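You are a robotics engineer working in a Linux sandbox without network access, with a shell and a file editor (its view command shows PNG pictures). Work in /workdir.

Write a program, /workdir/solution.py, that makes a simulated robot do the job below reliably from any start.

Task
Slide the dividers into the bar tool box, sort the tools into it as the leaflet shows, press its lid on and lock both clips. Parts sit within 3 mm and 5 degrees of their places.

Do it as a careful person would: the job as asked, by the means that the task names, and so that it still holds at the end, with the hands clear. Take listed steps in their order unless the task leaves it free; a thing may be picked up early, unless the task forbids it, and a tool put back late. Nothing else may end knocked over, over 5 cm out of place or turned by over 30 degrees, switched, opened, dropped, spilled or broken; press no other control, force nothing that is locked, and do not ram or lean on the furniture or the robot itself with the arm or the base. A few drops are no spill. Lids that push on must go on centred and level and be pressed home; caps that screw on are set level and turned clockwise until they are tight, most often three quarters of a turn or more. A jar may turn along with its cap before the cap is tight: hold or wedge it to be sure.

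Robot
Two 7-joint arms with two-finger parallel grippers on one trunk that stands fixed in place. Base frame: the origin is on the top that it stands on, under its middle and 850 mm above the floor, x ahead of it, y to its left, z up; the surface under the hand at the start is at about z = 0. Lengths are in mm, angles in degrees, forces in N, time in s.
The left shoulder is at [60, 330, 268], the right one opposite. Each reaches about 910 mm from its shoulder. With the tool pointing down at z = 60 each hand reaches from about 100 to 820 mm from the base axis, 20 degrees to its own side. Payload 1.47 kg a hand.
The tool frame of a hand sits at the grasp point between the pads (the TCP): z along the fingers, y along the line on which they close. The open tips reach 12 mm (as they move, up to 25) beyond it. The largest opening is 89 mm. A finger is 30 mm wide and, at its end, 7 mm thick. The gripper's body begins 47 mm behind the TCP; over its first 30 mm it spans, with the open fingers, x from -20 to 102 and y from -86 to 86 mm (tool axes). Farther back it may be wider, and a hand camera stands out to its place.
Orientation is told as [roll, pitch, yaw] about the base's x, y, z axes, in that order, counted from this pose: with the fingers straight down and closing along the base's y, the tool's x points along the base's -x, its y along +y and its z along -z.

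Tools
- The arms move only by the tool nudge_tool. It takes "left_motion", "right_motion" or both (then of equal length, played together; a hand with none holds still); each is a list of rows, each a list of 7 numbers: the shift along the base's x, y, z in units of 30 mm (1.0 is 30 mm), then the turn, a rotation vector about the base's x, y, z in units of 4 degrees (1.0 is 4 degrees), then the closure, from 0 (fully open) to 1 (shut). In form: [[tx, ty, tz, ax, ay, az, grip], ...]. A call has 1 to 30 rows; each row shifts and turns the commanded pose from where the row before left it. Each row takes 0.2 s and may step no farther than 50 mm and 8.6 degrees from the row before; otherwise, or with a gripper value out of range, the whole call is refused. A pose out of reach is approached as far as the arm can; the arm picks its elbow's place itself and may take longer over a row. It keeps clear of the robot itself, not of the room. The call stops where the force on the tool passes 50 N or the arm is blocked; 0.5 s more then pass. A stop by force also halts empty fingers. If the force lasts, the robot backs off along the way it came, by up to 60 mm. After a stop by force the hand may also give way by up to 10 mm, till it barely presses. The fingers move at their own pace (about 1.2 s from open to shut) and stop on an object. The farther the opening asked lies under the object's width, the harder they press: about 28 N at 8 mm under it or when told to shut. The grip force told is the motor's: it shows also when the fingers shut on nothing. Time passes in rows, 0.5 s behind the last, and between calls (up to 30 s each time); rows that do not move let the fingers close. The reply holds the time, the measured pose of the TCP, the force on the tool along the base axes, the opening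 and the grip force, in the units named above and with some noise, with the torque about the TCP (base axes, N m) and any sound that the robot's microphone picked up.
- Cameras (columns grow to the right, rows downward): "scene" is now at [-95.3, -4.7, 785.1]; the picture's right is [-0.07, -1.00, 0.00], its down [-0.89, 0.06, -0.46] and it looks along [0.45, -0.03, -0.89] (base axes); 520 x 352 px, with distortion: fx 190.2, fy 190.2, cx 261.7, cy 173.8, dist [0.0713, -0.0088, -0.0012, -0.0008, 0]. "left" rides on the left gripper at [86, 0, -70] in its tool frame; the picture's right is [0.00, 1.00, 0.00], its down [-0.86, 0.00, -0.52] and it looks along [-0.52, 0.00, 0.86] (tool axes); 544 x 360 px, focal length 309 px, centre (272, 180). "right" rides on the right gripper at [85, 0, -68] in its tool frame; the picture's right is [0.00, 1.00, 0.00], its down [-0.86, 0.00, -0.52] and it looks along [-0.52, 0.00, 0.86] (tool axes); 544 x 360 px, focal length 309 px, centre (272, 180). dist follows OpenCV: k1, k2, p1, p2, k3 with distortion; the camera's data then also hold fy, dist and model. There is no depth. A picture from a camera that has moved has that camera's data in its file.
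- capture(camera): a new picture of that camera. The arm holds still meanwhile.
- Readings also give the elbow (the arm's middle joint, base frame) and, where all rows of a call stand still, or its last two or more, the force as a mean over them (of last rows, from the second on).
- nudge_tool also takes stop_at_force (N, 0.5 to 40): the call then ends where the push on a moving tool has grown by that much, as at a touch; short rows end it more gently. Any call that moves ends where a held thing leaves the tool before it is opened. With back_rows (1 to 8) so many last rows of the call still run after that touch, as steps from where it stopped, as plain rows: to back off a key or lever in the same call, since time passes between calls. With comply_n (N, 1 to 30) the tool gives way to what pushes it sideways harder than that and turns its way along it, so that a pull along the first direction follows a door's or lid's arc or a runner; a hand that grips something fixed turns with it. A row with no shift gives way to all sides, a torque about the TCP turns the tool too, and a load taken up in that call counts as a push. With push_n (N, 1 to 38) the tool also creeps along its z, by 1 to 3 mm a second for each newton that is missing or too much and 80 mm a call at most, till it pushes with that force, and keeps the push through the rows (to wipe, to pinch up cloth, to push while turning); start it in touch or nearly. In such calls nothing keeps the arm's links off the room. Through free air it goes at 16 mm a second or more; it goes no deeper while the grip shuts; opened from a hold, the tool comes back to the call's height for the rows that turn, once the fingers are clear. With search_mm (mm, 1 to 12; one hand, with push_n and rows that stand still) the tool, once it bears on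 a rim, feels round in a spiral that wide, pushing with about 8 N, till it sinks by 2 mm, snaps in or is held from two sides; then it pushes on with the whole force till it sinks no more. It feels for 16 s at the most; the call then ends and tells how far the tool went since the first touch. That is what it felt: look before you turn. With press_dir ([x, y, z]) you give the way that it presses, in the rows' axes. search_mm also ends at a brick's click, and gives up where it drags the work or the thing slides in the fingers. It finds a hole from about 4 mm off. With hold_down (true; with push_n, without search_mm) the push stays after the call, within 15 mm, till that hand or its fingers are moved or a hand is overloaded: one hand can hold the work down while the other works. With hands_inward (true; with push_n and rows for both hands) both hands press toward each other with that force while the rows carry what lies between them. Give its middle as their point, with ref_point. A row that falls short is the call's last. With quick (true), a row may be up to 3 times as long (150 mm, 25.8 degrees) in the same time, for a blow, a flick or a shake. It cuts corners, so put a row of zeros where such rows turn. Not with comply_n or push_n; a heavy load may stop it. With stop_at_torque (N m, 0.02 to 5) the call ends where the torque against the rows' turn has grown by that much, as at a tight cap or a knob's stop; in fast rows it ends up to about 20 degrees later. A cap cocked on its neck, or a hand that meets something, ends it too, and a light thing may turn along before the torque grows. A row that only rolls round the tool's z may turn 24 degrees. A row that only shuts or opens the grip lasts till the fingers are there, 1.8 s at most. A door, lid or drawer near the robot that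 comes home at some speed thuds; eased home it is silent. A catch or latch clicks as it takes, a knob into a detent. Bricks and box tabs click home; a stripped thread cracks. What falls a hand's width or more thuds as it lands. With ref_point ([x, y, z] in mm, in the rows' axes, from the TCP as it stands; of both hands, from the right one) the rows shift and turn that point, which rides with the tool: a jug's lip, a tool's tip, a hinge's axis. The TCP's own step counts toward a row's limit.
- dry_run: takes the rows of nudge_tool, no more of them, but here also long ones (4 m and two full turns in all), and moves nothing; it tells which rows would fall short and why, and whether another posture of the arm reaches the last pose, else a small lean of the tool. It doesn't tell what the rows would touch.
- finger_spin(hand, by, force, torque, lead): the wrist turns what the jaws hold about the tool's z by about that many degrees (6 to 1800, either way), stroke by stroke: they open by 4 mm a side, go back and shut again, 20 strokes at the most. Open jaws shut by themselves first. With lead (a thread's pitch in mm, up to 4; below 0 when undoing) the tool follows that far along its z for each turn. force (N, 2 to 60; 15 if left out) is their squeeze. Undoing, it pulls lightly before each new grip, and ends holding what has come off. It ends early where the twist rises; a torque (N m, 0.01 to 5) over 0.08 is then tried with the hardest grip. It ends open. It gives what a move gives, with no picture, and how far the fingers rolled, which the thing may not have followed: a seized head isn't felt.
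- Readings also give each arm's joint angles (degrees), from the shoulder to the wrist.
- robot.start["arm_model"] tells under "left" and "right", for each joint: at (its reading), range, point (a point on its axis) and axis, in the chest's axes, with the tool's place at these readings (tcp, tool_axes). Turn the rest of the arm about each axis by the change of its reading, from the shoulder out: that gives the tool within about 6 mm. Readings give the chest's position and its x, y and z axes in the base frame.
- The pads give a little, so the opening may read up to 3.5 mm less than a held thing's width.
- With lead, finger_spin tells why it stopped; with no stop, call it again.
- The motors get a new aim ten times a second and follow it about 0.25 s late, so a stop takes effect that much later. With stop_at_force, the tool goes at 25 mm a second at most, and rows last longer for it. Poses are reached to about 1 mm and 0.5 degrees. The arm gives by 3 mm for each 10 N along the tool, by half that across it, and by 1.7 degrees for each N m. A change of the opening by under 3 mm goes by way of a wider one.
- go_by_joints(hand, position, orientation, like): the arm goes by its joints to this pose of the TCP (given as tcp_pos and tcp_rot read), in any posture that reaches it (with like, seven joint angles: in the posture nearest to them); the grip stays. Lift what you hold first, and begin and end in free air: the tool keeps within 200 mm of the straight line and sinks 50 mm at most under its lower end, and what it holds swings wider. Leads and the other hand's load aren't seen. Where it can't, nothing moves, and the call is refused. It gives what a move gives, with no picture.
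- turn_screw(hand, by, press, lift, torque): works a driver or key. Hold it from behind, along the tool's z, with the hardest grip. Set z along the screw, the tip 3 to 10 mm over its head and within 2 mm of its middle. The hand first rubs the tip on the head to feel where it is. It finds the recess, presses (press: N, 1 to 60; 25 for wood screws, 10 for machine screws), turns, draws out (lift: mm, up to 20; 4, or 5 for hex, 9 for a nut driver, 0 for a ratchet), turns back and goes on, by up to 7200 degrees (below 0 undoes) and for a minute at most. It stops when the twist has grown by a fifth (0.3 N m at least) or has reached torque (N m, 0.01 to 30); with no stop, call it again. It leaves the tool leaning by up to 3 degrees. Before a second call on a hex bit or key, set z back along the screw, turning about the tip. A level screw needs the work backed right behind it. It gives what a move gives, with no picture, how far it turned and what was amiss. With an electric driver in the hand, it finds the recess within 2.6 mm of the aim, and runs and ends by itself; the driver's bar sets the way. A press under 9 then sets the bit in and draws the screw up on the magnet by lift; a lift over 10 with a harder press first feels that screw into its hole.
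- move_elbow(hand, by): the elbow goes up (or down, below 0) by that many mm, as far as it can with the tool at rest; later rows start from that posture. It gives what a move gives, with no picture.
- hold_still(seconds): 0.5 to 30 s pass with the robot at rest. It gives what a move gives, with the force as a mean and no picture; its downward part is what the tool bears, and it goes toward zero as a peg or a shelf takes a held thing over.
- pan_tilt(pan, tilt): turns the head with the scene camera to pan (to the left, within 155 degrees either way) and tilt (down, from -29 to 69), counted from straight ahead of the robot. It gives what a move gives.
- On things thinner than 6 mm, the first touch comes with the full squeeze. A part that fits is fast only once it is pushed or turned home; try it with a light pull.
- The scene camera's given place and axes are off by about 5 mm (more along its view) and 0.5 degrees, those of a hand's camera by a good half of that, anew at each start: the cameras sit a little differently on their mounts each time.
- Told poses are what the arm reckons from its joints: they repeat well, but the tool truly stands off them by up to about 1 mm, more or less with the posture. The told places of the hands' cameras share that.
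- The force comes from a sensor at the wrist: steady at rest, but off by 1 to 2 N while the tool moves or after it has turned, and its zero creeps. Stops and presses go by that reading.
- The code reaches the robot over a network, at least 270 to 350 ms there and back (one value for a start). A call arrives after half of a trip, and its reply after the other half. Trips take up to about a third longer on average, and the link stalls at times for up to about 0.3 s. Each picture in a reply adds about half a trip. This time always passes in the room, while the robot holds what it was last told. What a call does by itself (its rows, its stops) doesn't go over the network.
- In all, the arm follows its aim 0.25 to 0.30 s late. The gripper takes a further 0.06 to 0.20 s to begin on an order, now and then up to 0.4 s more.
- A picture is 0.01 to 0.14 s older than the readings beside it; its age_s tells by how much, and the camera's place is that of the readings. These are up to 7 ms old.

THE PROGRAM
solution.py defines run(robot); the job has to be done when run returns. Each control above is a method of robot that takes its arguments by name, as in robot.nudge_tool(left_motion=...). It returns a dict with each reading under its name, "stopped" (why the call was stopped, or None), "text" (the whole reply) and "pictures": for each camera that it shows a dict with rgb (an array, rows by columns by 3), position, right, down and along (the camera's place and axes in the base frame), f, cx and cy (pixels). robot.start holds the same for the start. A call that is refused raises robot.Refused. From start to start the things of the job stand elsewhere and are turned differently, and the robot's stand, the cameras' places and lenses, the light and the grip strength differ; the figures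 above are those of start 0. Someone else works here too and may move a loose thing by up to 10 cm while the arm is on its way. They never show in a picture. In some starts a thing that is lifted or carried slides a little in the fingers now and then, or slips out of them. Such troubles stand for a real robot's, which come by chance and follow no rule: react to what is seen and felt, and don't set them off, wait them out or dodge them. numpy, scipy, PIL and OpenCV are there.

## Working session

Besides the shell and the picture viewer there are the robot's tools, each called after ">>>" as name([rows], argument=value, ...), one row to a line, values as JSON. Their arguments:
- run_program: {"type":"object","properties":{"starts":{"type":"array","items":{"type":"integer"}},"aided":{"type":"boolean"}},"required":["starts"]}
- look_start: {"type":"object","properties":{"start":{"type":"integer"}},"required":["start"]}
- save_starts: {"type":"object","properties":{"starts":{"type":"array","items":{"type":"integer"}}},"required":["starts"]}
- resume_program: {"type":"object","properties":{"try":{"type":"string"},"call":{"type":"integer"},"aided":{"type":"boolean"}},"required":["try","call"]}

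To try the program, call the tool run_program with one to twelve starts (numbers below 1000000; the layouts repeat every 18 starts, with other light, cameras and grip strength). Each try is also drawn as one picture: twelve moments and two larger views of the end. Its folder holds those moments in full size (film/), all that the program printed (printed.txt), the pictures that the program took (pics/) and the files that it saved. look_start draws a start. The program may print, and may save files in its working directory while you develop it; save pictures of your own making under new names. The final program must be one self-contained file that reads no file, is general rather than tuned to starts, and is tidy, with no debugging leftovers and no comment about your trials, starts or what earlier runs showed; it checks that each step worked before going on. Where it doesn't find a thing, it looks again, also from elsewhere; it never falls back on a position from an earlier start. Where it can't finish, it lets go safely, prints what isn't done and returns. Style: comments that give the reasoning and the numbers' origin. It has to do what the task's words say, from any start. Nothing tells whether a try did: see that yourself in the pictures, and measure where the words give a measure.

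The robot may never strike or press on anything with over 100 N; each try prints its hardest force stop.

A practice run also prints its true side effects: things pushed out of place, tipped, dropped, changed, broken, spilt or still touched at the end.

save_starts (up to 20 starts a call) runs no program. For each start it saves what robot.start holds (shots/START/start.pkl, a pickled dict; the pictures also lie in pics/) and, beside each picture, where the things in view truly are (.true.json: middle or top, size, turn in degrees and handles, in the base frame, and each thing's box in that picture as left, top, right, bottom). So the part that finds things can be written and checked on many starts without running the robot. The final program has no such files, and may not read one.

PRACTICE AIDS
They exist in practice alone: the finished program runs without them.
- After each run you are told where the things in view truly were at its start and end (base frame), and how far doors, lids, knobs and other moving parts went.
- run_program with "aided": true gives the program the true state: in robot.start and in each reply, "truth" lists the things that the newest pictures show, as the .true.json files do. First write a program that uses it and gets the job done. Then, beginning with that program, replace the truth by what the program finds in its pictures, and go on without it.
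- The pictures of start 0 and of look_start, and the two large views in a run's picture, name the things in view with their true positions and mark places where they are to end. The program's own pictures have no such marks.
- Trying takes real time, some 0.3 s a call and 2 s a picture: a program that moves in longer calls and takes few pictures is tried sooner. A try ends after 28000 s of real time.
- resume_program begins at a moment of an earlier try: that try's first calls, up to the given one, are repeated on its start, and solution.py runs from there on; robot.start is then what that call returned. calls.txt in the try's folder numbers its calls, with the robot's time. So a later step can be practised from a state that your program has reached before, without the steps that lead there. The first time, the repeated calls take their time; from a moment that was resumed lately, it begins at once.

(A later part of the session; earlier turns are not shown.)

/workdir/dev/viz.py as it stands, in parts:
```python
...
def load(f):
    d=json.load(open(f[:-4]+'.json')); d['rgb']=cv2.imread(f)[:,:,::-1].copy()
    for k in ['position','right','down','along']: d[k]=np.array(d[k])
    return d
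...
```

```bash
cd /workdir/runs; sed -n '9,60p' 007_start0/log.txt | grep -av "TRUTH\|capt" | cut -c1-260 | head -34
```

```text
   #8 nudge l  d=[0.0,0.0,174.3] t=18.8 [345.0,370.5,239.4] [-0.4,0.0,179.8] F[0.1,0.0,-0.8] T[-0.02,0.01,-0.01] w=2.7/24.8
plan [0.3, 0.0]
   #9 go_by l  t=21.1 [374.3,-66.3,240.3] [0.2,0.0,90.0] F[0.2,0.1,-0.5] T[-0.01,0.03,-0.02] w=2.7/24.7 q[2,10,53,107,-9,67,-32]
   #10 nudge l  d=[0.0,0.0,-81.0] t=22.6 [374.4,-66.3,158.5] [0.2,-0.1,90.0] F[0.2,0.0,-0.3] T[0.0,0.02,-0.02] w=2.7/24.8
   #11 nudge l  d=[0.1,0.3,-24.5] t=23.7 [374.2,-66.2,133.9] [0.0,0.0,90.0] F[0.2,-0.2,-0.3] T[0.04,0.04,-0.02] w=2.7/25.1
   #12 nudge l  d=[0.3,0.2,-10.9] t=24.8 [375.4,-65.0,123.7] [0.0,0.0,90.1] F[0.2,0.1,-0.2] T[-0.02,0.01,-0.02] w=2.7/24.8
   #13 nudge l {'stop_at_force': 6} d=[-0.9,-1.0,-64.7] t=28.5 [373.9,-67.4,63.1] [0.0,0.0,90.1] F[-0.1,-0.4,0.2] T[-0.04,-0.01,0.01] w=2.7/24.9 stopped in row 13 (left hand): the force on the tool changed by as much as was asked; the commanded pose now lies o
   #14 hold_ l {'seconds': 0.5} t=29.9 [374.0,-67.3,63.0] [0.0,0.0,90.1] F[-0.3,-0.2,0.1] T[0.01,0.01,0.0] w=2.7/25.0
   #15 nudge l  d=[0.0,0.0,0.0] t=31.2 [374.0,-67.3,63.0] [0.0,0.0,90.1] F[-0.1,0.0,-0.2] T[0.0,-0.01,0.0] w=12.2/0.0
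   #16 nudge l  d=[0.0,0.0,176.9] t=33.3 [373.8,-66.2,241.0] [-0.2,0.3,90.0] F[-0.1,0.1,-0.2] T[0.01,-0.02,-0.01] w=12.2/0.1
   #18 nudge l  d=[0.0,0.0,0.0] t=35.2 [373.7,-66.4,240.5] [-0.1,0.2,90.0] F[-0.1,0.0,-0.1] T[0.01,-0.01,-0.01] w=20.1/0.0
plan [6.8, 6.6]
   #19 go_by l  t=37.5 [290.1,203.2,421.0] [-29.7,12.4,145.9] F[-0.1,-0.4,0.1] T[0.03,-0.01,0.04] w=20.1/0.0 q[48,-46,6,129,-27,95,19]
   #20 go_by l  t=39.6 [270.3,331.0,240.2] [0.1,-0.2,-180.0] F[-0.5,-0.1,-0.2] T[0.03,-0.06,0.02] w=20.1/0.0 q[86,-96,-39,150,-46,118,65]
   #21 nudge l  d=[0.0,0.0,-129.0] t=41.5 [269.6,330.8,110.9] [0.0,-0.3,180.0] F[-0.3,-0.2,-0.2] T[0.03,-0.03,0.01] w=20.1/0.1
   #22 nudge l  d=[0.4,0.2,-19.9] t=42.7 [270.0,330.9,91.2] [0.1,0.3,-180.0] F[-0.3,-0.2,-0.3] T[0.03,-0.02,0.02] w=20.1/0.0
   #23 nudge l {'stop_at_force': 6} d=[0.0,0.1,-25.2] t=44.8 [270.5,331.0,65.8] [0.0,-0.2,180.0] F[0.1,0.1,-0.1] T[-0.01,0.0,0.0] w=20.1/0.1
   #24 nudge l  d=[0.0,0.0,0.0] t=46.2 [270.5,331.0,66.0] [0.0,-0.1,180.0] F[0.0,0.0,-0.2] T[0.0,-0.01,0.0] w=12.9/27.9
   #25 nudge l  d=[0.0,0.0,174.1] t=48.3 [269.8,330.6,240.1] [-0.1,-0.1,179.9] F[0.1,0.1,-0.2] T[-0.02,0.02,-0.02] w=12.9/28.2
plan [0.3, 0.1]
   REFUSED go_by_joints it found no way there; nothing moved {'hand': 'left', 'position': [308.0, -25.5, 240.0], 'orientation': [0.0, 0.0, -179.99999999999997], 'like': [-63.32417390312348, -7.317332188027525, 7.8670048945444275, 122.89606844929993, 1.10802415
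   #26 go_by l  t=51.0 [303.7,209.1,299.8] [8.9,2.4,175.3] F[-0.1,0.1,-0.3] T[-0.02,-0.02,-0.01] w=12.9/27.2 q[22,-46,-1,144,7,77,14]
   REFUSED go_by_joints it found no way there; nothing moved {'hand': 'left', 'position': [308.0, -25.5, 240.0], 'orientation': [0.0, 0.0, -179.99999999999997], 'like': [-63.32417390312348, -7.317332188027525, 7.8670048945444275, 122.89606844929993, 1.10802415
   REFUSED go_by_joints it found no way there; nothing moved {'hand': 'left', 'position': [308.0, -25.5, 240.0], 'orientation': [0.0, 0.0, -179.99999999999997], 'like': [-63.32417390312348, -7.317332188027525, 7.8670048945444275, 122.89606844929993, 1.10802415
   #27 go_by l  t=53.6 [399.0,236.0,359.9] [-1.6,3.2,-178.5] F[-0.2,0.0,-0.1] T[0.0,-0.01,-0.01] w=12.9/27.6 q[-12,-29,22,121,8,83,8]
   REFUSED go_by_joints it found no way there; nothing moved {'hand': 'left', 'position': [308.0, -25.5, 240.0], 'orientation': [0.0, 0.0, -179.99999999999997], 'like': [-63.32417390312348, -7.317332188027525, 7.8670048945444275, 122.89606844929993, 1.10802415
   REFUSED go_by_joints it found no way there; nothing moved {'hand': 'left', 'position': [308.0, -25.5, 240.0], 'orientation': [0.0, 0.0, -179.99999999999997], 'like': [-63.32417390312348, -7.317332188027525, 7.8670048945444275, 122.89606844929993, 1.10802415
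   #28 go_by l  t=56.0 [431.8,189.5,419.6] [0.6,1.6,179.2] F[-0.3,-0.2,-0.5] T[0.02,-0.03,-0.02] w=12.9/28.1 q[-26,-19,36,101,12,93,9]
   REFUSED go_by_joints it found no way there; nothing moved {'hand': 'left', 'position': [308.0, -25.5, 240.0], 'orientation': [0.0, 0.0, -179.99999999999997], 'like': [-63.32417390312348, -7.317332188027525, 7.8670048945444275, 122.89606844929993, 1.10802415
Traceback (most recent call last):
  File "solution.py", line 514, in run
    try: _run(spy)
         ~~~~^^^^^
  File "solution.py", line 473, in run
```

```bash
cd /workdir; ls; ls dev; wc -l dev/*.py
```

```text
dev
pics
runs
shots
solution.py
start0
base0.py
cal1.pkl
cal1.py
cal2.pkl
cal2.py
cal3.py
dbg.py
e1.py
e2.py
e3.py
e4.py
kin0.py
mont.py
p0_head.py
p1_arm.py
viz.py
x0.py
x1.py
   39 dev/base0.py
   57 dev/cal1.py
   63 dev/cal2.py
   49 dev/cal3.py
   37 dev/dbg.py
   14 dev/e1.py
   33 dev/e2.py
   27 dev/e3.py
   46 dev/e4.py
   47 dev/kin0.py
   13 dev/mont.py
  108 dev/p0_head.py
  339 dev/p1_arm.py
   21 dev/viz.py
   20 dev/x0.py
   15 dev/x1.py
  928 total
```

```bash
cd /workdir/dev; cat p0_head.py p1_arm.py
```

```text
"""Pack the bar tool box as its leaflet shows, press the lid on and lock both clips.

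Lengths are in mm, angles in degrees, forces in N.  A pose is a 4 x 4 matrix.  The box's own
frame has its origin on the table under the box's middle, x along the long side and y toward
the back, that is away from the label, as in the leaflet's view from above.
"""
import itertools

import cv2
import numpy as np
from scipy.ndimage import gaussian_filter1d
from scipy.optimize import least_squares
from scipy.spatial.transform import Rotation


class Trouble(Exception):
    """A step has not worked; the text says what was seen or felt."""


class Lost(Trouble):
    """The thing that was carried is no longer between the fingers."""


class NoWay(Trouble):
    """The arm cannot get to a pose with room to spare; it has not moved."""


# ---------------------------------------------------------------------------------------------
# Poses
# ---------------------------------------------------------------------------------------------

UP = np.array([0.0, 0.0, 1.0])
FINGERS_DOWN = np.diag([-1.0, 1.0, -1.0])       # the tool's axes at roll = pitch = yaw = 0


def rot(axis, angle):
    """Turn about x, y or z (axis 0, 1, 2); an array of angles gives an array of matrices."""
    angle = np.radians(np.asarray(angle, float))
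    i, j = (axis + 1) % 3, (axis + 2) % 3
    out = np.zeros(angle.shape + (3, 3))
    out[..., axis, axis] = 1
    out[..., i, i] = out[..., j, j] = np.cos(angle)
    out[..., j, i] = np.sin(angle)
    out[..., i, j] = -np.sin(angle)
    return out


def pose(at=(0, 0, 0), axes=None, roll=0.0, pitch=0.0, yaw=0.0):
    out = np.eye(4)
    out[:3, :3] = rot(2, yaw) @ rot(1, pitch) @ rot(0, roll) if axes is None else axes
    out[:3, 3] = at
    return out


def tool_pose(at, yaw=0.0, pitch=0.0, roll=0.0):
    return pose(at, rot(2, yaw) @ rot(1, pitch) @ rot(0, roll) @ FINGERS_DOWN)


def inverse(frame):
    return pose(-frame[:3, 3] @ frame[:3, :3], frame[:3, :3].T)


def apply(frame, points):
    return np.asarray(points, float) @ frame[:3, :3].T + frame[:3, 3]


def shifted(frame, by):
    return pose(frame[:3, 3] + by, frame[:3, :3])


def raised(frame, by):
    return shifted(frame, UP * by)


def at_height(frame, z):
    return raised(frame, z - frame[2, 3])


def turn_of(vector):
    return Rotation.from_rotvec(vector, degrees=True).as_matrix()


def difference(start, end):
    """The shift and the rotation vector, in base axes, that lead from one pose to another."""
    turn = Rotation.from_matrix(end[:3, :3] @ start[:3, :3].T)
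    return end[:3, 3] - start[:3, 3], turn.as_rotvec(degrees=True)


def heading(vector):
    return float(np.degrees(np.arctan2(vector[1], vector[0])))


def angle_between(a, b):
    return float(np.degrees(np.arccos(np.clip(np.dot(a, b), -1, 1))))


def wrap(angle, period=360.0):
    return (angle + period / 2) % period - period / 2


def length(vectors):
    return np.linalg.norm(vectors, axis=-1)


def unit(vectors):
    return vectors / np.maximum(length(vectors), 1e-9)[..., None]


# ---------------------------------------------------------------------------------------------
# The room, as far as the arms have to keep clear of it
# ---------------------------------------------------------------------------------------------

def block(x, y, top, half_x=0.0, half_y=0.0, radius=0.0, yaw=0.0, foot=-100.0):
    """An upright block with rounded corners; with a radius alone it is a cylinder."""
    return [x, y, np.cos(np.radians(yaw)), np.sin(np.radians(yaw)), half_x, half_y, radius,
            foot, top]


def blocks_in(frame, parts):
    """Blocks (x, y, top, half_x, half_y) that are given in the frame of an upright thing."""
    return [block(*apply(frame, part[:3]), *part[3:], yaw=heading(frame[:, 0])) for part in parts]


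class Room:
    """Named groups of blocks above the table."""

    def __init__(self):
        # The robot's own camera mast: a round foot, a plate and a pole that leans backward.
        pole = [block(-0.13 * (z - 100), 0, z + 45, radius=26, foot=z - 45)
                for z in range(140, 800, 90)]
        self.groups = {'mast': [block(0, 0, 90, radius=48), block(-19, 0, 108, 91, 25, foot=85),
                                block(-95, 0, 860, radius=70, foot=720)] + pole}

    def gaps(self, balls, ignore=(), extra=()):
        """Distance from each ball (x, y, z, radius) to the nearest block."""
        rows = [b for name, group in self.groups.items() if name not in ignore for b in group]
        x, y, cos, sin, half_x, half_y, radius, foot, top = np.array(rows + list(extra)).T
        dx, dy, z = balls[..., :1] - x, balls[..., 1:2] - y, balls[..., 2:3]
        along, across = abs(dx * cos + dy * sin) - half_x, abs(dy * cos - dx * sin) - half_y
        side = (np.hypot(np.maximum(along, 0), np.maximum(across, 0))
                + np.minimum(np.maximum(along, across), 0) - radius)
        over = np.maximum(z - top, foot - z)
        gap = (np.hypot(np.maximum(side, 0), np.maximum(over, 0))
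               + np.minimum(np.maximum(side, over), 0))
        return gap.min(-1) - balls[..., 3]


# ---------------------------------------------------------------------------------------------
# The arms
# ---------------------------------------------------------------------------------------------

WIDEST = 89.0
# The links with all joints at zero, worked out from robot.start["arm_model"].
UPPER_ARM = np.array([52.5, 0.0, 293.05])
FOREARM = np.array([-77.5, 0.0, 342.55])
WRIST_TO_TCP = np.array([-76.0, 0.0, 246.9])
TOOL_ON_FLANGE = np.diag([-1.0, -1.0, 1.0])
ELBOW, WRIST = 2, 7                             # rows of Arm.links()
TRAVEL_Z = 240.0        # a load that hangs 100 under the TCP still clears the tallest tool (111)


def tip_reach(width):
    """How far the tips stand beyond the TCP: the fingers swing on links 54.7 long."""
    return np.sqrt(54.7 ** 2 - (width / 2 - 9) ** 2) - 29.3


def hand_balls(width):
    """The hand as balls in the tool's frame, measured in pictures from the other hand."""
    tip, half = tip_reach(width), width / 2
    side = [(x, half + 3.5, tip - up, 3.5) for x in (-12, 0, 12) for up in (3.5, 14, 25, 36)]
    side += [(x, half + 8, tip - up, 5.5) for x in (-4, 4) for up in (15, 24, 33)]
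    side += [(x, half + out, tip - up, 7) for x in (-8, 8)
             for out, up in ((10, 45), (18, 54), (27, 62))]
    side += [(0, 46 + 0.72 * half, -43 - 0.45 * half, 9), (0, 38 + 0.86 * half, tip - 66, 8)]
    side += [(0, y, z, r) for z, r in ((-67, 21), (-90, 27), (-118, 34)) for y in (10, 53 - r)]
    middle = [(-39, 0, -88, 19), (-39, 0, -108, 19),            # the box on the hand's back
              (88, 0, -72, 21), (62, 0, -92, 10),               # the camera and its stalk
              (0, 0, -160, 42), (0, 0, -200, 44)]
    return np.array(side + [(x, -y, z, r) for x, y, z, r in side] + middle, float)


def place_balls(frames, balls):
    """Balls given in a frame, in base axes; frames may be an array of poses."""
    middle = balls[:, :3] @ np.swapaxes(frames[..., :3, :3], -1, -2) + frames[..., None, :3, 3]
    return np.concatenate([middle, np.broadcast_to(balls[:, 3:], middle.shape[:-1] + (1,))], -1)


def ball_gap(some, others):
    apart = length(some[..., :, None, :3] - others[..., None, :, :3])
    return (apart - some[..., :, None, 3] - others[..., None, :, 3]).min((-1, -2))


class Arm:
    """One arm: its readings, its postures and its moves."""

    def __init__(self, robot, name, room):
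        self.robot, self.name, self.room = robot, name, room
        model = robot.start['arm_model'][name]
        self.side = 1 if name == 'left' else -1
        self.shoulder = np.add(model['point'][0], robot.start['chest position'])
        self.limits = np.array(model['range']).T
        # The left arm counts its four rolling joints the other way round.
        self.signs = np.array([-self.side, 1] * 3 + [-self.side])
        self.other = None
        self.closure = 0.0
        self.load = None            # what the hand carries, as balls in the tool's frame
        self.read(robot.start)
        self.aim = self.pose        # the commanded pose, from which the next rows count

    def read(self, reply):
        roll, pitch, yaw = reply[self.name + '_tcp_rot']
        self.pose = tool_pose(reply[self.name + '_tcp_pos'], yaw, pitch, roll)
        self.joints = np.array(reply[self.name + '_joint angles'], float)
        self.width = reply[self.name + '_width']
        self.force = np.array(reply[self.name + '_ft_force'], float)
        self.torque = np.array(reply[self.name + '_wrist_torque'], float)

    def take(self, reply):
        self.read(reply)
        self.other.read(reply)
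        return reply

    # Kinematics

    def links(self, joints):
        """The arm as balls from the upper arm to the wrist, and the tool's pose."""
        q = np.asarray(joints) * self.signs
        upper = rot(2, q[..., 0]) @ rot(1, q[..., 1]) @ rot(2, q[..., 2])
        fore = upper @ rot(1, q[..., 3])
        last = fore @ rot(2, q[..., 4]) @ rot(1, q[..., 5])
        elbow = self.shoulder + upper @ UPPER_ARM
        wrist = elbow + fore @ FOREARM
        middles = [self.shoulder + upper @ (UP * z) for z in (100, 200)] + [elbow]
        middles += [elbow + fore @ np.array([-77.5, 0, z]) for z in (60, 130, 200, 270)]
        middles += [wrist, wrist + last @ np.array([-70.0, 0, 10])]
        radii = np.array([70, 65, 85, 65, 55, 55, 60, 65, 52.0])[:, None]
        middles = np.stack(middles, -2)
        balls = np.concatenate([middles, np.broadcast_to(radii, middles.shape[:-1] + (1,))], -1)
        tool = np.tile(np.eye(4), q.shape[:-1] + (1, 1))
        tool[..., :3, :3] = last @ rot(2, q[..., 6]) @ TOOL_ON_FLANGE
        tool[..., :3, 3] = wrist + last @ WRIST_TO_TCP
        return balls, tool

    def postures(self, goal):
        """All postures that reach a pose, solved in closed form for each angle of joint 7."""
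        q7 = np.arange(-172.0, 173, 2)
        last = goal[:3, :3] @ TOOL_ON_FLANGE @ rot(2, -q7)
        span = goal[:3, 3] - last @ WRIST_TO_TCP - self.shoulder
        a, b = length(UPPER_ARM), length(FOREARM)
        found = []
        with np.errstate(invalid='ignore', divide='ignore'):
            q4 = np.degrees(np.arccos(((span ** 2).sum(1) - a * a - b * b) / (2 * a * b))
                            + np.arctan2(*UPPER_ARM[::2]) - np.arctan2(*FOREARM[::2]))
            in_fore = rot(1, -q4) @ UPPER_ARM + FOREARM
            in_last = np.einsum('nji,nj->ni', last, span)
            first = np.degrees(np.arcsin(-in_last[:, 1] / in_fore[:, 0]))
            for q5, sign in itertools.product((first, wrap(180 - first)), (1, -1)):
                q6 = np.degrees(np.arctan2(in_fore[:, 0] * np.cos(np.radians(q5)), in_fore[:, 2])
                                - np.arctan2(in_last[:, 0], in_last[:, 2]))
                upper = last @ rot(1, -q6) @ rot(2, -q5) @ rot(1, -q4)
                q1 = np.degrees(np.arctan2(sign * upper[:, 1, 2], sign * upper[:, 0, 2]))
                q2 = sign * np.degrees(np.arccos(np.clip(upper[:, 2, 2], -1, 1)))
                q3 = np.degrees(np.arctan2(sign * upper[:, 2, 1], -sign * upper[:, 2, 0]))
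                found.append(np.stack([q1, q2, q3, q4, q5, wrap(q6), q7], 1))
        found = np.vstack(found)
        # Upper arm and forearm are never rolled over: getting there would swing the hand widely.
        return found[(self.margin(found) > 2) & (abs(found[:, 2]) < 100) & (abs(found[:, 4]) < 125)]

    def margin(self, joints):
        return np.minimum(joints - self.limits[0], self.limits[1] - joints).min(-1)

    def body(self):
        balls, tool = self.links(self.joints)
        return np.vstack([balls, place_balls(tool, hand_balls(self.width))])

    def columns(self):
        return [block(*arm.shoulder[:2], top, radius=radius, foot=foot)
                for arm in (self, self.other)
                for foot, top, radius in ((0, 12, 64), (0, 170, 50), (170, 330, 75))]

    def link_gap(self, balls):
        """Least distance of the links to the room, the table and the two arms' columns."""
        outer = balls[..., ELBOW + 3:, :]
        return np.minimum.reduce([self.room.gaps(balls[..., :ELBOW + 3, :]).min(-1),
                                  self.room.gaps(outer, extra=self.columns()).min(-1),
                                  (balls[..., 2] - balls[..., 3]).min(-1)])

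    def hand_gap(self, frames, width, ignore=(), load=None):
        """Least distance of the hand, and of its load, to the room."""
        balls = hand_balls(width) if load is None else np.vstack([hand_balls(width), load])
        balls = place_balls(frames, balls)
        return np.minimum(self.room.gaps(balls, ignore, self.columns()),
                          balls[..., 2] - balls[..., 3] + 6).min(-1)

    def plan(self, path):
        """(cost, posture at path[0]) from which the arm best follows a path of nearby poses."""
        first = joints = self.postures(path[0])
        if not len(first):
            return np.inf, None
        first = joints = first[np.argsort(self.strain(first))[:90:3]]
        worst = np.zeros(len(first))
        for index, goal in enumerate(path):
            if index:
                options = self.postures(goal)
                if not len(options):
                    return np.inf, None
                steps = length(joints[:, None] - options)
                joints = options[steps.argmin(1)]
                worst = np.where(steps.min(1) > 90, np.inf, worst)
            gap = self.link_gap(self.links(joints)[0])
            cost = self.strain(joints) + np.maximum(50 - gap, 0) / 12
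            worst = np.maximum(worst, np.where(gap < 8, np.inf, cost))
        return worst.min(), first[worst.argmin()]

    def strain(self, joints):
        """Small with the elbow on top, the joints far from their stops and the arm bent."""
        return ((joints[..., 2] / 60) ** 2 + (joints[..., 4] / 80) ** 2
                + (joints[..., 6] / 250) ** 2 + (np.maximum(25 - self.margin(joints), 0) / 10) ** 2
                + (np.maximum(60 - joints[..., 3], 0) / 15) ** 2)

    def way_gap(self, start, end):
        """Room to spare while the joints run evenly from one posture to another."""
        count = int(abs(end - start).max() / 4) + 3
        balls, tools = self.links(np.linspace(start, end, count))
        hand = place_balls(tools, hand_balls(self.width)[::3])
        gap = np.minimum.reduce([
            self.link_gap(balls), self.hand_gap(tools, self.width, load=self.load),
            ball_gap(np.concatenate([balls, hand], 1), self.other.body()),
            ball_gap(hand, balls[:, :ELBOW + 1])])
        # Ends that are themselves near something must not rule the way out.
        share = np.linspace(0, 1, count)
        wanted = np.minimum(25, np.minimum(gap[0] - 4 + 40 * share, gap[-1] - 4 + 40 * share[::-1]))
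        return (gap - wanted).min()

    def outward(self, point):
        """The yaw that puts the camera on the side away from the shoulder: joint 7 is then 0."""
        return heading(np.asarray(point)[:2] - self.shoulder[:2]) + 180

    def ways(self, joints):
        """Clear chains of postures that end in this one, the most direct first."""
        if self.way_gap(self.joints, joints) >= 0:
            yield [joints]
        ends = [self.pose, self.links(joints)[1]]
        stops = []
        for rise, share in itertools.product((60, 150), (0.5, 0.0, 1.0)):
            like = self.joints + share * (joints - self.joints)
            stop = at_height(self.links(like)[1], max(e[2, 3] for e in ends) + rise)
            options = self.postures(stop)
            if len(options):
                stops.append(options[length(options - like).argmin()])
        for swing, q7 in itertools.product((35, 0, 60, -40), (self.joints[6], joints[6])):
            stops.append(np.array([swing, -35, 0, 122, 0, 93, q7]))     # folded, hand 360 high
        from_here = [s for s in stops if self.way_gap(self.joints, s) >= 0]
        to_there = [s for s in stops if self.way_gap(s, joints) >= 0]
        pairs = list(itertools.product(from_here, to_there))
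        yield from ([a, joints] for a, b in pairs if a is b)
        yield from ([a, b, joints] for a, b in pairs if a is not b and self.way_gap(a, b) >= 0)

    # Moves

    def travel(self, goal, joints=None):
        """Go through free air by the joints."""
        if joints is None:
            cost, joints = self.plan([goal])
            if not np.isfinite(cost):
                raise NoWay(f'the {self.name} arm does not reach {goal[:3, 3].round()}')
        for _ in range(3):
            began = self.joints
            for chain in itertools.islice(self.ways(joints), 6):
                try:
                    for stop in chain:
                        self.swing(stop, goal if stop is joints else self.links(stop)[1])
                    return
                except self.robot.Refused:
                    if abs(self.joints - began).max() > 1:
                        break
            else:
                break
        raise NoWay(f'the {self.name} arm finds no clear way to {goal[:3, 3].round()}')

    def swing(self, joints, goal):
        """One even run of the joints, halved while it bulges more than go_by_joints allows."""
        track = self.links(np.linspace(self.joints, joints, 11))[1]
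        points = track[:, :3, 3]
        bulge = length(points - np.linspace(points[0], points[-1], 11)).max()
        if bulge > 150 or points[:, 2].min() < min(points[0, 2], points[-1, 2]) - 35:
            self.swing((self.joints + joints) / 2, track[5])
        angles = Rotation.from_matrix(goal[:3, :3] @ FINGERS_DOWN).as_euler('xyz', degrees=True)
        reply = self.take(self.robot.go_by_joints(
            hand=self.name, position=goal[:3, 3].tolist(), orientation=angles.tolist(),
            like=joints.tolist()))
        self.aim = goal
        if self.was_stopped(reply):
            raise Trouble(f'the {self.name} arm was stopped: {reply["stopped"]}')

    def was_stopped(self, reply):
        if reply['stopped']:
            self.aim = self.pose
        return bool(reply['stopped'])

    def rows(self, path, step):
        """Rows along a path of poses, each at most `step` mm and 8 degrees long."""
        rows = []
        for start, end in zip(path, path[1:]):
            shift, turn = difference(start, end)
            count = int(max(length(shift) / step, length(turn) / min(8, step))) + 1
            rows += [(shift / count / 30).tolist() + (turn / count / 4).tolist()
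                     + [self.closure]] * count
        return rows

    def send(self, rows, **options):
        return self.take(self.robot.nudge_tool(**{self.name + '_motion': rows}, **options))

    def move(self, *path, step=30.0, **options):
        """Go along straight lines.  Returns False if a stop ended the move."""
        rows = self.rows((self.aim,) + path, step)
        self.aim = path[-1]
        for first in range(0, len(rows), 30):
            if self.was_stopped(self.send(rows[first:first + 30], **options)):
                return False
        return True

    def steer(self, goal, step=30.0, **options):
        """Like move, but makes up for the present offset between the aim and the true pose."""
        shift, turn = difference(self.pose, goal)
        aim = pose(self.aim[:3, 3] + shift, turn_of(turn) @ self.aim[:3, :3])
        return self.move(aim, step=step, **options)

    def can_follow(self, *path):
        """Ask the robot whether its own body or its joints would hold it back on this path."""
        reply = self.robot.dry_run(**{self.name + '_motion': self.rows((self.aim,) + path, 45)[:30]})
        return f'{self.name} hand would fall short' not in reply

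    def grip(self, width):
        self.closure = float(np.clip(1 - width / WIDEST, 0, 1))
        self.send([[0.0] * 6 + [self.closure]])

    def rest(self, seconds=0.5):
        self.take(self.robot.hold_still(seconds=seconds))

    def park(self):
        """Fold the arm away to its own side, hand high, out of the other arm's way."""
        joints = np.array([-50.0, -38, 0, 120, 0, 98, 0])
        if abs(self.joints - joints).max() > 10:
            self.travel(self.links(joints)[1], joints)
```

```bash
cd /workdir/dev; cat dbg.py x0.py x1.py; cat mont.py viz.py
```

```text
# ---- development wrapper
import sys, time, pickle, traceback
class Spy:
    def __init__(s, robot):
        s._r = robot; s.start = robot.start; s.Refused = robot.Refused; s.truth = {}; s.n = 0
        s.log = open('log.txt', 'w'); s.note(robot.start)
    def note(s, o):
        s.now = o.get('truth') or getattr(s, 'now', [])
    def __getattr__(s, name):
        f = getattr(s._r, name)
        def call(**k):
            try: o = f(**k)
            except s.Refused as e:
                print('   REFUSED', name, e, k if name == 'go_by_joints' else '', file=s.log, flush=True); raise
            s.n += 1; s.note(o)
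            h = k.get('hand') or ('left' if 'left_motion' in k else 'right' if 'right_motion' in k else getattr(s, 'h', 'left')); s.h = h
            extra = [l for l in o['text'].split('\n') if not l.startswith(('time_s', 'left_', 'right_', 'chest', 'head', 'taken', 'left joints allow', 'right joints allow'))]
            opt = {a: b for a, b in k.items() if a not in ('hand', 'left_motion', 'right_motion', 'position', 'orientation', 'like')}
            t = f'   #{s.n} {name[:5]} {h[0]} {opt or ""}'
            if h + '_motion' in k: t += ' d=' + str((np.sum(k[h + '_motion'], 0)[:3] * 30).round(1).tolist())
            if 'time_s' in o: t += f" t={o['time_s']} {o[h+'_tcp_pos']} {o[h+'_tcp_rot']} F{o[h+'_ft_force']} T{o[h+'_wrist_torque']} w={o[h+'_width']}/{o[h+'_finger_force']}"
            if name == 'go_by_joints': t += ' q' + str(np.round(o[h + '_joint angles']).astype(int).tolist())
            print(t.replace(', ', ','), *extra, file=s.log, flush=True)
            return o
        return call
_run = run
def run(robot):
    np.set_printoptions(precision=1, suppress=True, linewidth=200)
    spy = Spy(robot); out = sys.stdout; sys.stdout = spy.log; t0 = time.time()
    globals()['SPY'] = spy
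    try: _run(spy)
    except Exception:
        traceback.print_exc(file=spy.log); print('CRASH', traceback.format_exc()[-300:], file=out)
    finally:
        if 'finish' in globals(): finish()
        print('real', round(time.time() - t0), 'cpu', round(time.process_time())); spy.log.flush(); sys.stdout = out
def setup(robot):
    room=Room(); L,R=Arm(robot,'left',room),Arm(robot,'right',room); L.other,R.other=R,L
    x,y=345,371
    room.groups['back']=[block(x+271,y+117,309,radius=100),block(x+170,y+155,280,radius=30),block(x+395,y-25,290,radius=90),block(x+290,y-40,260,radius=25)]+[block(x+225+.51*z+100,y-408,z+45,100,210) for z in range(0,260,45)]
    return L,R,room
def truth(robot,*names):
    T=robot.capture(camera='scene')['truth']
    bx=[t for t in T if t['name']=='bar tool box']
    B=pose([*bx[0]['centre'][:2],0],yaw=bx[0]['yaw']) if bx else BOX
    print('TRUTH box',bx and (bx[0]['centre'],bx[0]['yaw']),[(t['name'],apply(inverse(B),t['centre']).round().tolist(),t.get('yaw'),t.get('tilt'),t.get('now')) for t in T if any(n in t['name'] for n in names)])
BOX=pose([333,-66,0],yaw=-90)
def best(arm,goals,z=TRAVEL_Z):
    P=[(arm.plan([at_height(g,z),g]),g) for g in goals]; (c,q),g=min(P,key=lambda p:p[0][0]); print('plan',[round(float(p[0][0]),1) for p in P])
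    arm.travel(at_height(g,z),q); return g
def both(g): return [g,g@pose(yaw=180)]
def down(arm,g,f=6,pre=(45,25),step=5):
    arm.move(raised(g,pre[0]))
    for p in pre[1:]: arm.steer(raised(g,p))
    return arm.steer(g,step=step,stop_at_force=f)
def up(arm): arm.move(at_height(arm.aim,TRAVEL_Z))
def run(robot):
    L,R,room=setup(robot); R.park()
    for src,dst in (((345,371),(0,41.5,0)),((270,331),(-40.5,-25,90)),((420,331),(40.5,-25,90)),((250,291),(-81,-25,0))):
        L.grip(20)
        g=best(L,both(tool_pose([*src,61-20+25]))); down(L,g); L.grip(0); up(L)
        g=best(L,both(BOX@tool_pose([*dst[:2],57-20+25-3],dst[2]))); down(L,g,6,(100,75,64)); L.rest(); L.grip(12); up(L)
        truth(robot,'divider')
    L.grip(45)
    g=best(L,both(tool_pose([511,55,26+25],47))); down(L,g); L.grip(0); up(L)
    g=best(L,both(BOX@tool_pose([-81,8.25,26+25]))); down(L,g,4,(90,65)); L.grip(30); up(L)
    L.grip(0)
    g=best(L,both(tool_pose([270,237,46-12+25]))); down(L,g); L.grip(22); up(L); robot.capture(camera='left')
    g=best(L,both(BOX@tool_pose([-81,-58,40-12+25],90))); down(L,g,4,(90,65)); L.grip(4); up(L)
    robot.capture(camera='left');L.park()
    truth(robot,'divider','roll','charger')
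#!/usr/bin/env python3
# usage: mont.py out cols scale flip files...
import sys,cv2,numpy as np,os
out,cols,sc,flip=sys.argv[1],int(sys.argv[2]),float(sys.argv[3]),int(sys.argv[4])
ims=[]
for f in sys.argv[5:]:
    im=cv2.imread(f)
    if flip and 'scene' not in f: im=im[::-1,::-1]
    im=cv2.resize(im,(int(544*sc),int(360*sc)),interpolation=cv2.INTER_CUBIC if sc>1 else cv2.INTER_AREA)
    cv2.putText(im,os.path.basename(f)[:-4],(5,15),0,.5,(0,255,255),1)
    ims.append(im)
while len(ims)%cols: ims.append(ims[0]*0)
cv2.imwrite(out,np.vstack([np.hstack(ims[i:i+cols]) for i in range(0,len(ims),cols)]))
import json,cv2,numpy as np
def load(f):
    d=json.load(open(f[:-4]+'.json')); d['rgb']=cv2.imread(f)[:,:,::-1].copy()
    for k in ['position','right','down','along']: d[k]=np.array(d[k])
    return d
def proj(c,P):
    d=np.asarray(P,float)-c['position']; z=d@c['along']
    return np.stack([c['cx']-.5+c['f']*(d@c['right'])/z,c['cy']-.5+c['f']*(d@c['down'])/z],-1)
def plane(c,o,ex,ey,xr,yr,s,grid=10,gain=1):
    X,Y=np.meshgrid(np.arange(xr[0],xr[1],1/s),np.arange(yr[1],yr[0],-1/s))
    uv=proj(c,np.array(o)+X[...,None]*np.array(ex)+Y[...,None]*np.array(ey)).astype(np.float32)
    im=np.clip(cv2.remap(c['rgb'],uv[...,0],uv[...,1],cv2.INTER_CUBIC)[:,:,::-1]*float(gain),0,255).astype(np.uint8).copy()
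    ov=im.copy()
    for x in range(int(np.ceil(xr[0]/grid))*grid,xr[1],grid):
        u=int((x-xr[0])*s); cv2.line(ov,(u,0),(u,9999),(0,255,255),1)
    for y in range(int(np.ceil(yr[0]/grid))*grid,yr[1],grid):
        v=int((yr[1]-y)*s); cv2.line(ov,(0,v),(9999,v),(0,255,255),1)
    im=cv2.addWeighted(im,.75,ov,.25,0)
    for x in range(int(np.ceil(xr[0]/grid))*grid,xr[1],grid): cv2.putText(im,str(x),(int((x-xr[0])*s)+1,10),0,.35,(0,0,255),1)
    for y in range(int(np.ceil(yr[0]/grid))*grid,yr[1],grid): cv2.putText(im,str(y),(1,int((yr[1]-y)*s)-1),0,.35,(0,0,255),1)
    return im
```

View /workdir/start0/pics/000_scene.png

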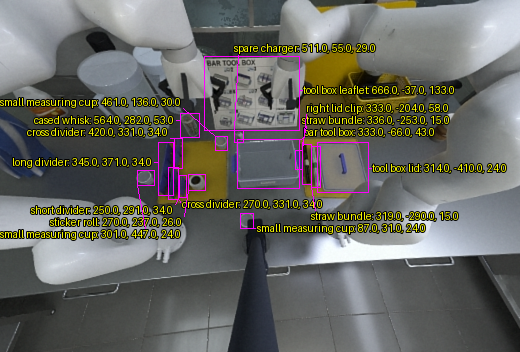

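```bash
cd /workdir; python3 -c "
import json,pickle
s=pickle.load(open('shots/0/start.pkl','rb'))
print(s['arm_model'])
import glob
print(glob.glob('shots/0/*'),glob.glob('shots/0/pics/*'))
for t in json.load(open(glob.glob('shots/0/**/*scene*.true.json',recursive=True)[0])): print(t)
"; ls runs/004_start0/pics | head -100 | tr '\n' ' '
```

```text
{'left': {'at': [61.16, -25.05, -22.72, 118.27, -9.4, 85.09, -138.71], 'range': [[-175.0, 175.0], [-116.0, 118.0], [-175.0, 175.0], [-3.0, 181.0], [-175.0, 175.0], [-95.0, 178.0], [-175.0, 175.0]], 'point': [[60.0, 330.0, 0.0], [60.0, 330.0, 0.0], [0.2, 438.7, 265.5], [39.1, 410.0, 286.0], [309.2, 190.6, 333.0], [309.2, 190.6, 333.0], [366.3, 140.4, 236.0]], 'axis': [[0.0, 0.0, -1.0], [0.8759, 0.4824, 0.0], [0.2043, -0.3709, -0.9059], [0.6391, 0.7515, -0.1636], [-0.7498, 0.6562, 0.0851], [0.6585, 0.7526, -0.0008], [0.0001, 0.0009, 1.0]], 'slides': [False, False, False, False, False, False, False], 'tcp': [366.3, 140.3, 86.2], 'tool_axes': [[-1.0, -0.0017, 0.0001], [-0.0017, 1.0, -0.0009], [-0.0001, -0.0009, -1.0]]}, 'right': {'at': [53.63, -9.7, -24.63, 119.11, -4.27, 69.67, -149.15], 'range': [[-175.0, 175.0], [-116.0, 118.0], [-175.0, 175.0], [-3.0, 181.0], [-175.0, 175.0], [-95.0, 178.0], [-175.0, 175.0]], 'point': [[60.0, -330.0, 0.0], [60.0, -330.0, 0.0], [30.7, -369.7, 288.9], [76.2, -344.8, 296.9], [378.2, -171.6, 251.0], [378.2, -171.6, 251.0], [443.7, -132.6, 154.1]], 'axis': [[0.0, 0.0, 1.0], [-0.8052, 0.593, 0.0], [-0.0999, -0.1356, 0.9857], [-0.4883, 0.8698, 0.0702], [0.806, 0.4804, -0.3458], [-0.5119, 0.8591, 0.0003], [0.0013, 0.0011, -1.0]], 'slides': [False, False, False, False, False, False, False], 'tcp': [443.8, -132.4, 4.3], 'tool_axes': [[-1.0, 0.0011, -0.0013], [0.0011, 1.0, 0.0011], [0.0013, 0.0011, -1.0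]]}}
['shots/0/start.pkl', 'shots/0/pics'] ['shots/0/pics/000_scene.png', 'shots/0/pics/000_left.json', 'shots/0/pics/000_left.png', 'shots/0/pics/000_scene.json', 'shots/0/pics/000_scene.true.json', 'shots/0/pics/000_right.true.json', 'shots/0/pics/000_right.png', 'shots/0/pics/000_left.true.json', 'shots/0/pics/000_right.json']
time_s
things
000_left.json 000_left.png 000_right.json 000_right.png 000_scene.json 000_scene.png 005_right.json 005_right.png 008_right.json 008_right.png 012_right.json 012_right.png 016_right.json 016_right.png 019_right.json 019_right.png 023_right.json 023_right.png 027_right.json 027_right.png 032_right.json 032_right.png 035_right.json 035_right.png 039_right.json 039_right.png 043_right.json 043_right.png 048_right.json 048_right.png 052_right.json 052_right.png 057_right.json 057_right.png 061_right.json 061_right.png 066_right.json 066_right.png 070_right.json 070_right.png 073_left.json 073_left.png 077_left.json 077_left.png 081_left.json 081_left.png 086_left.json 086_left.png 091_left.json 091_left.png 
```

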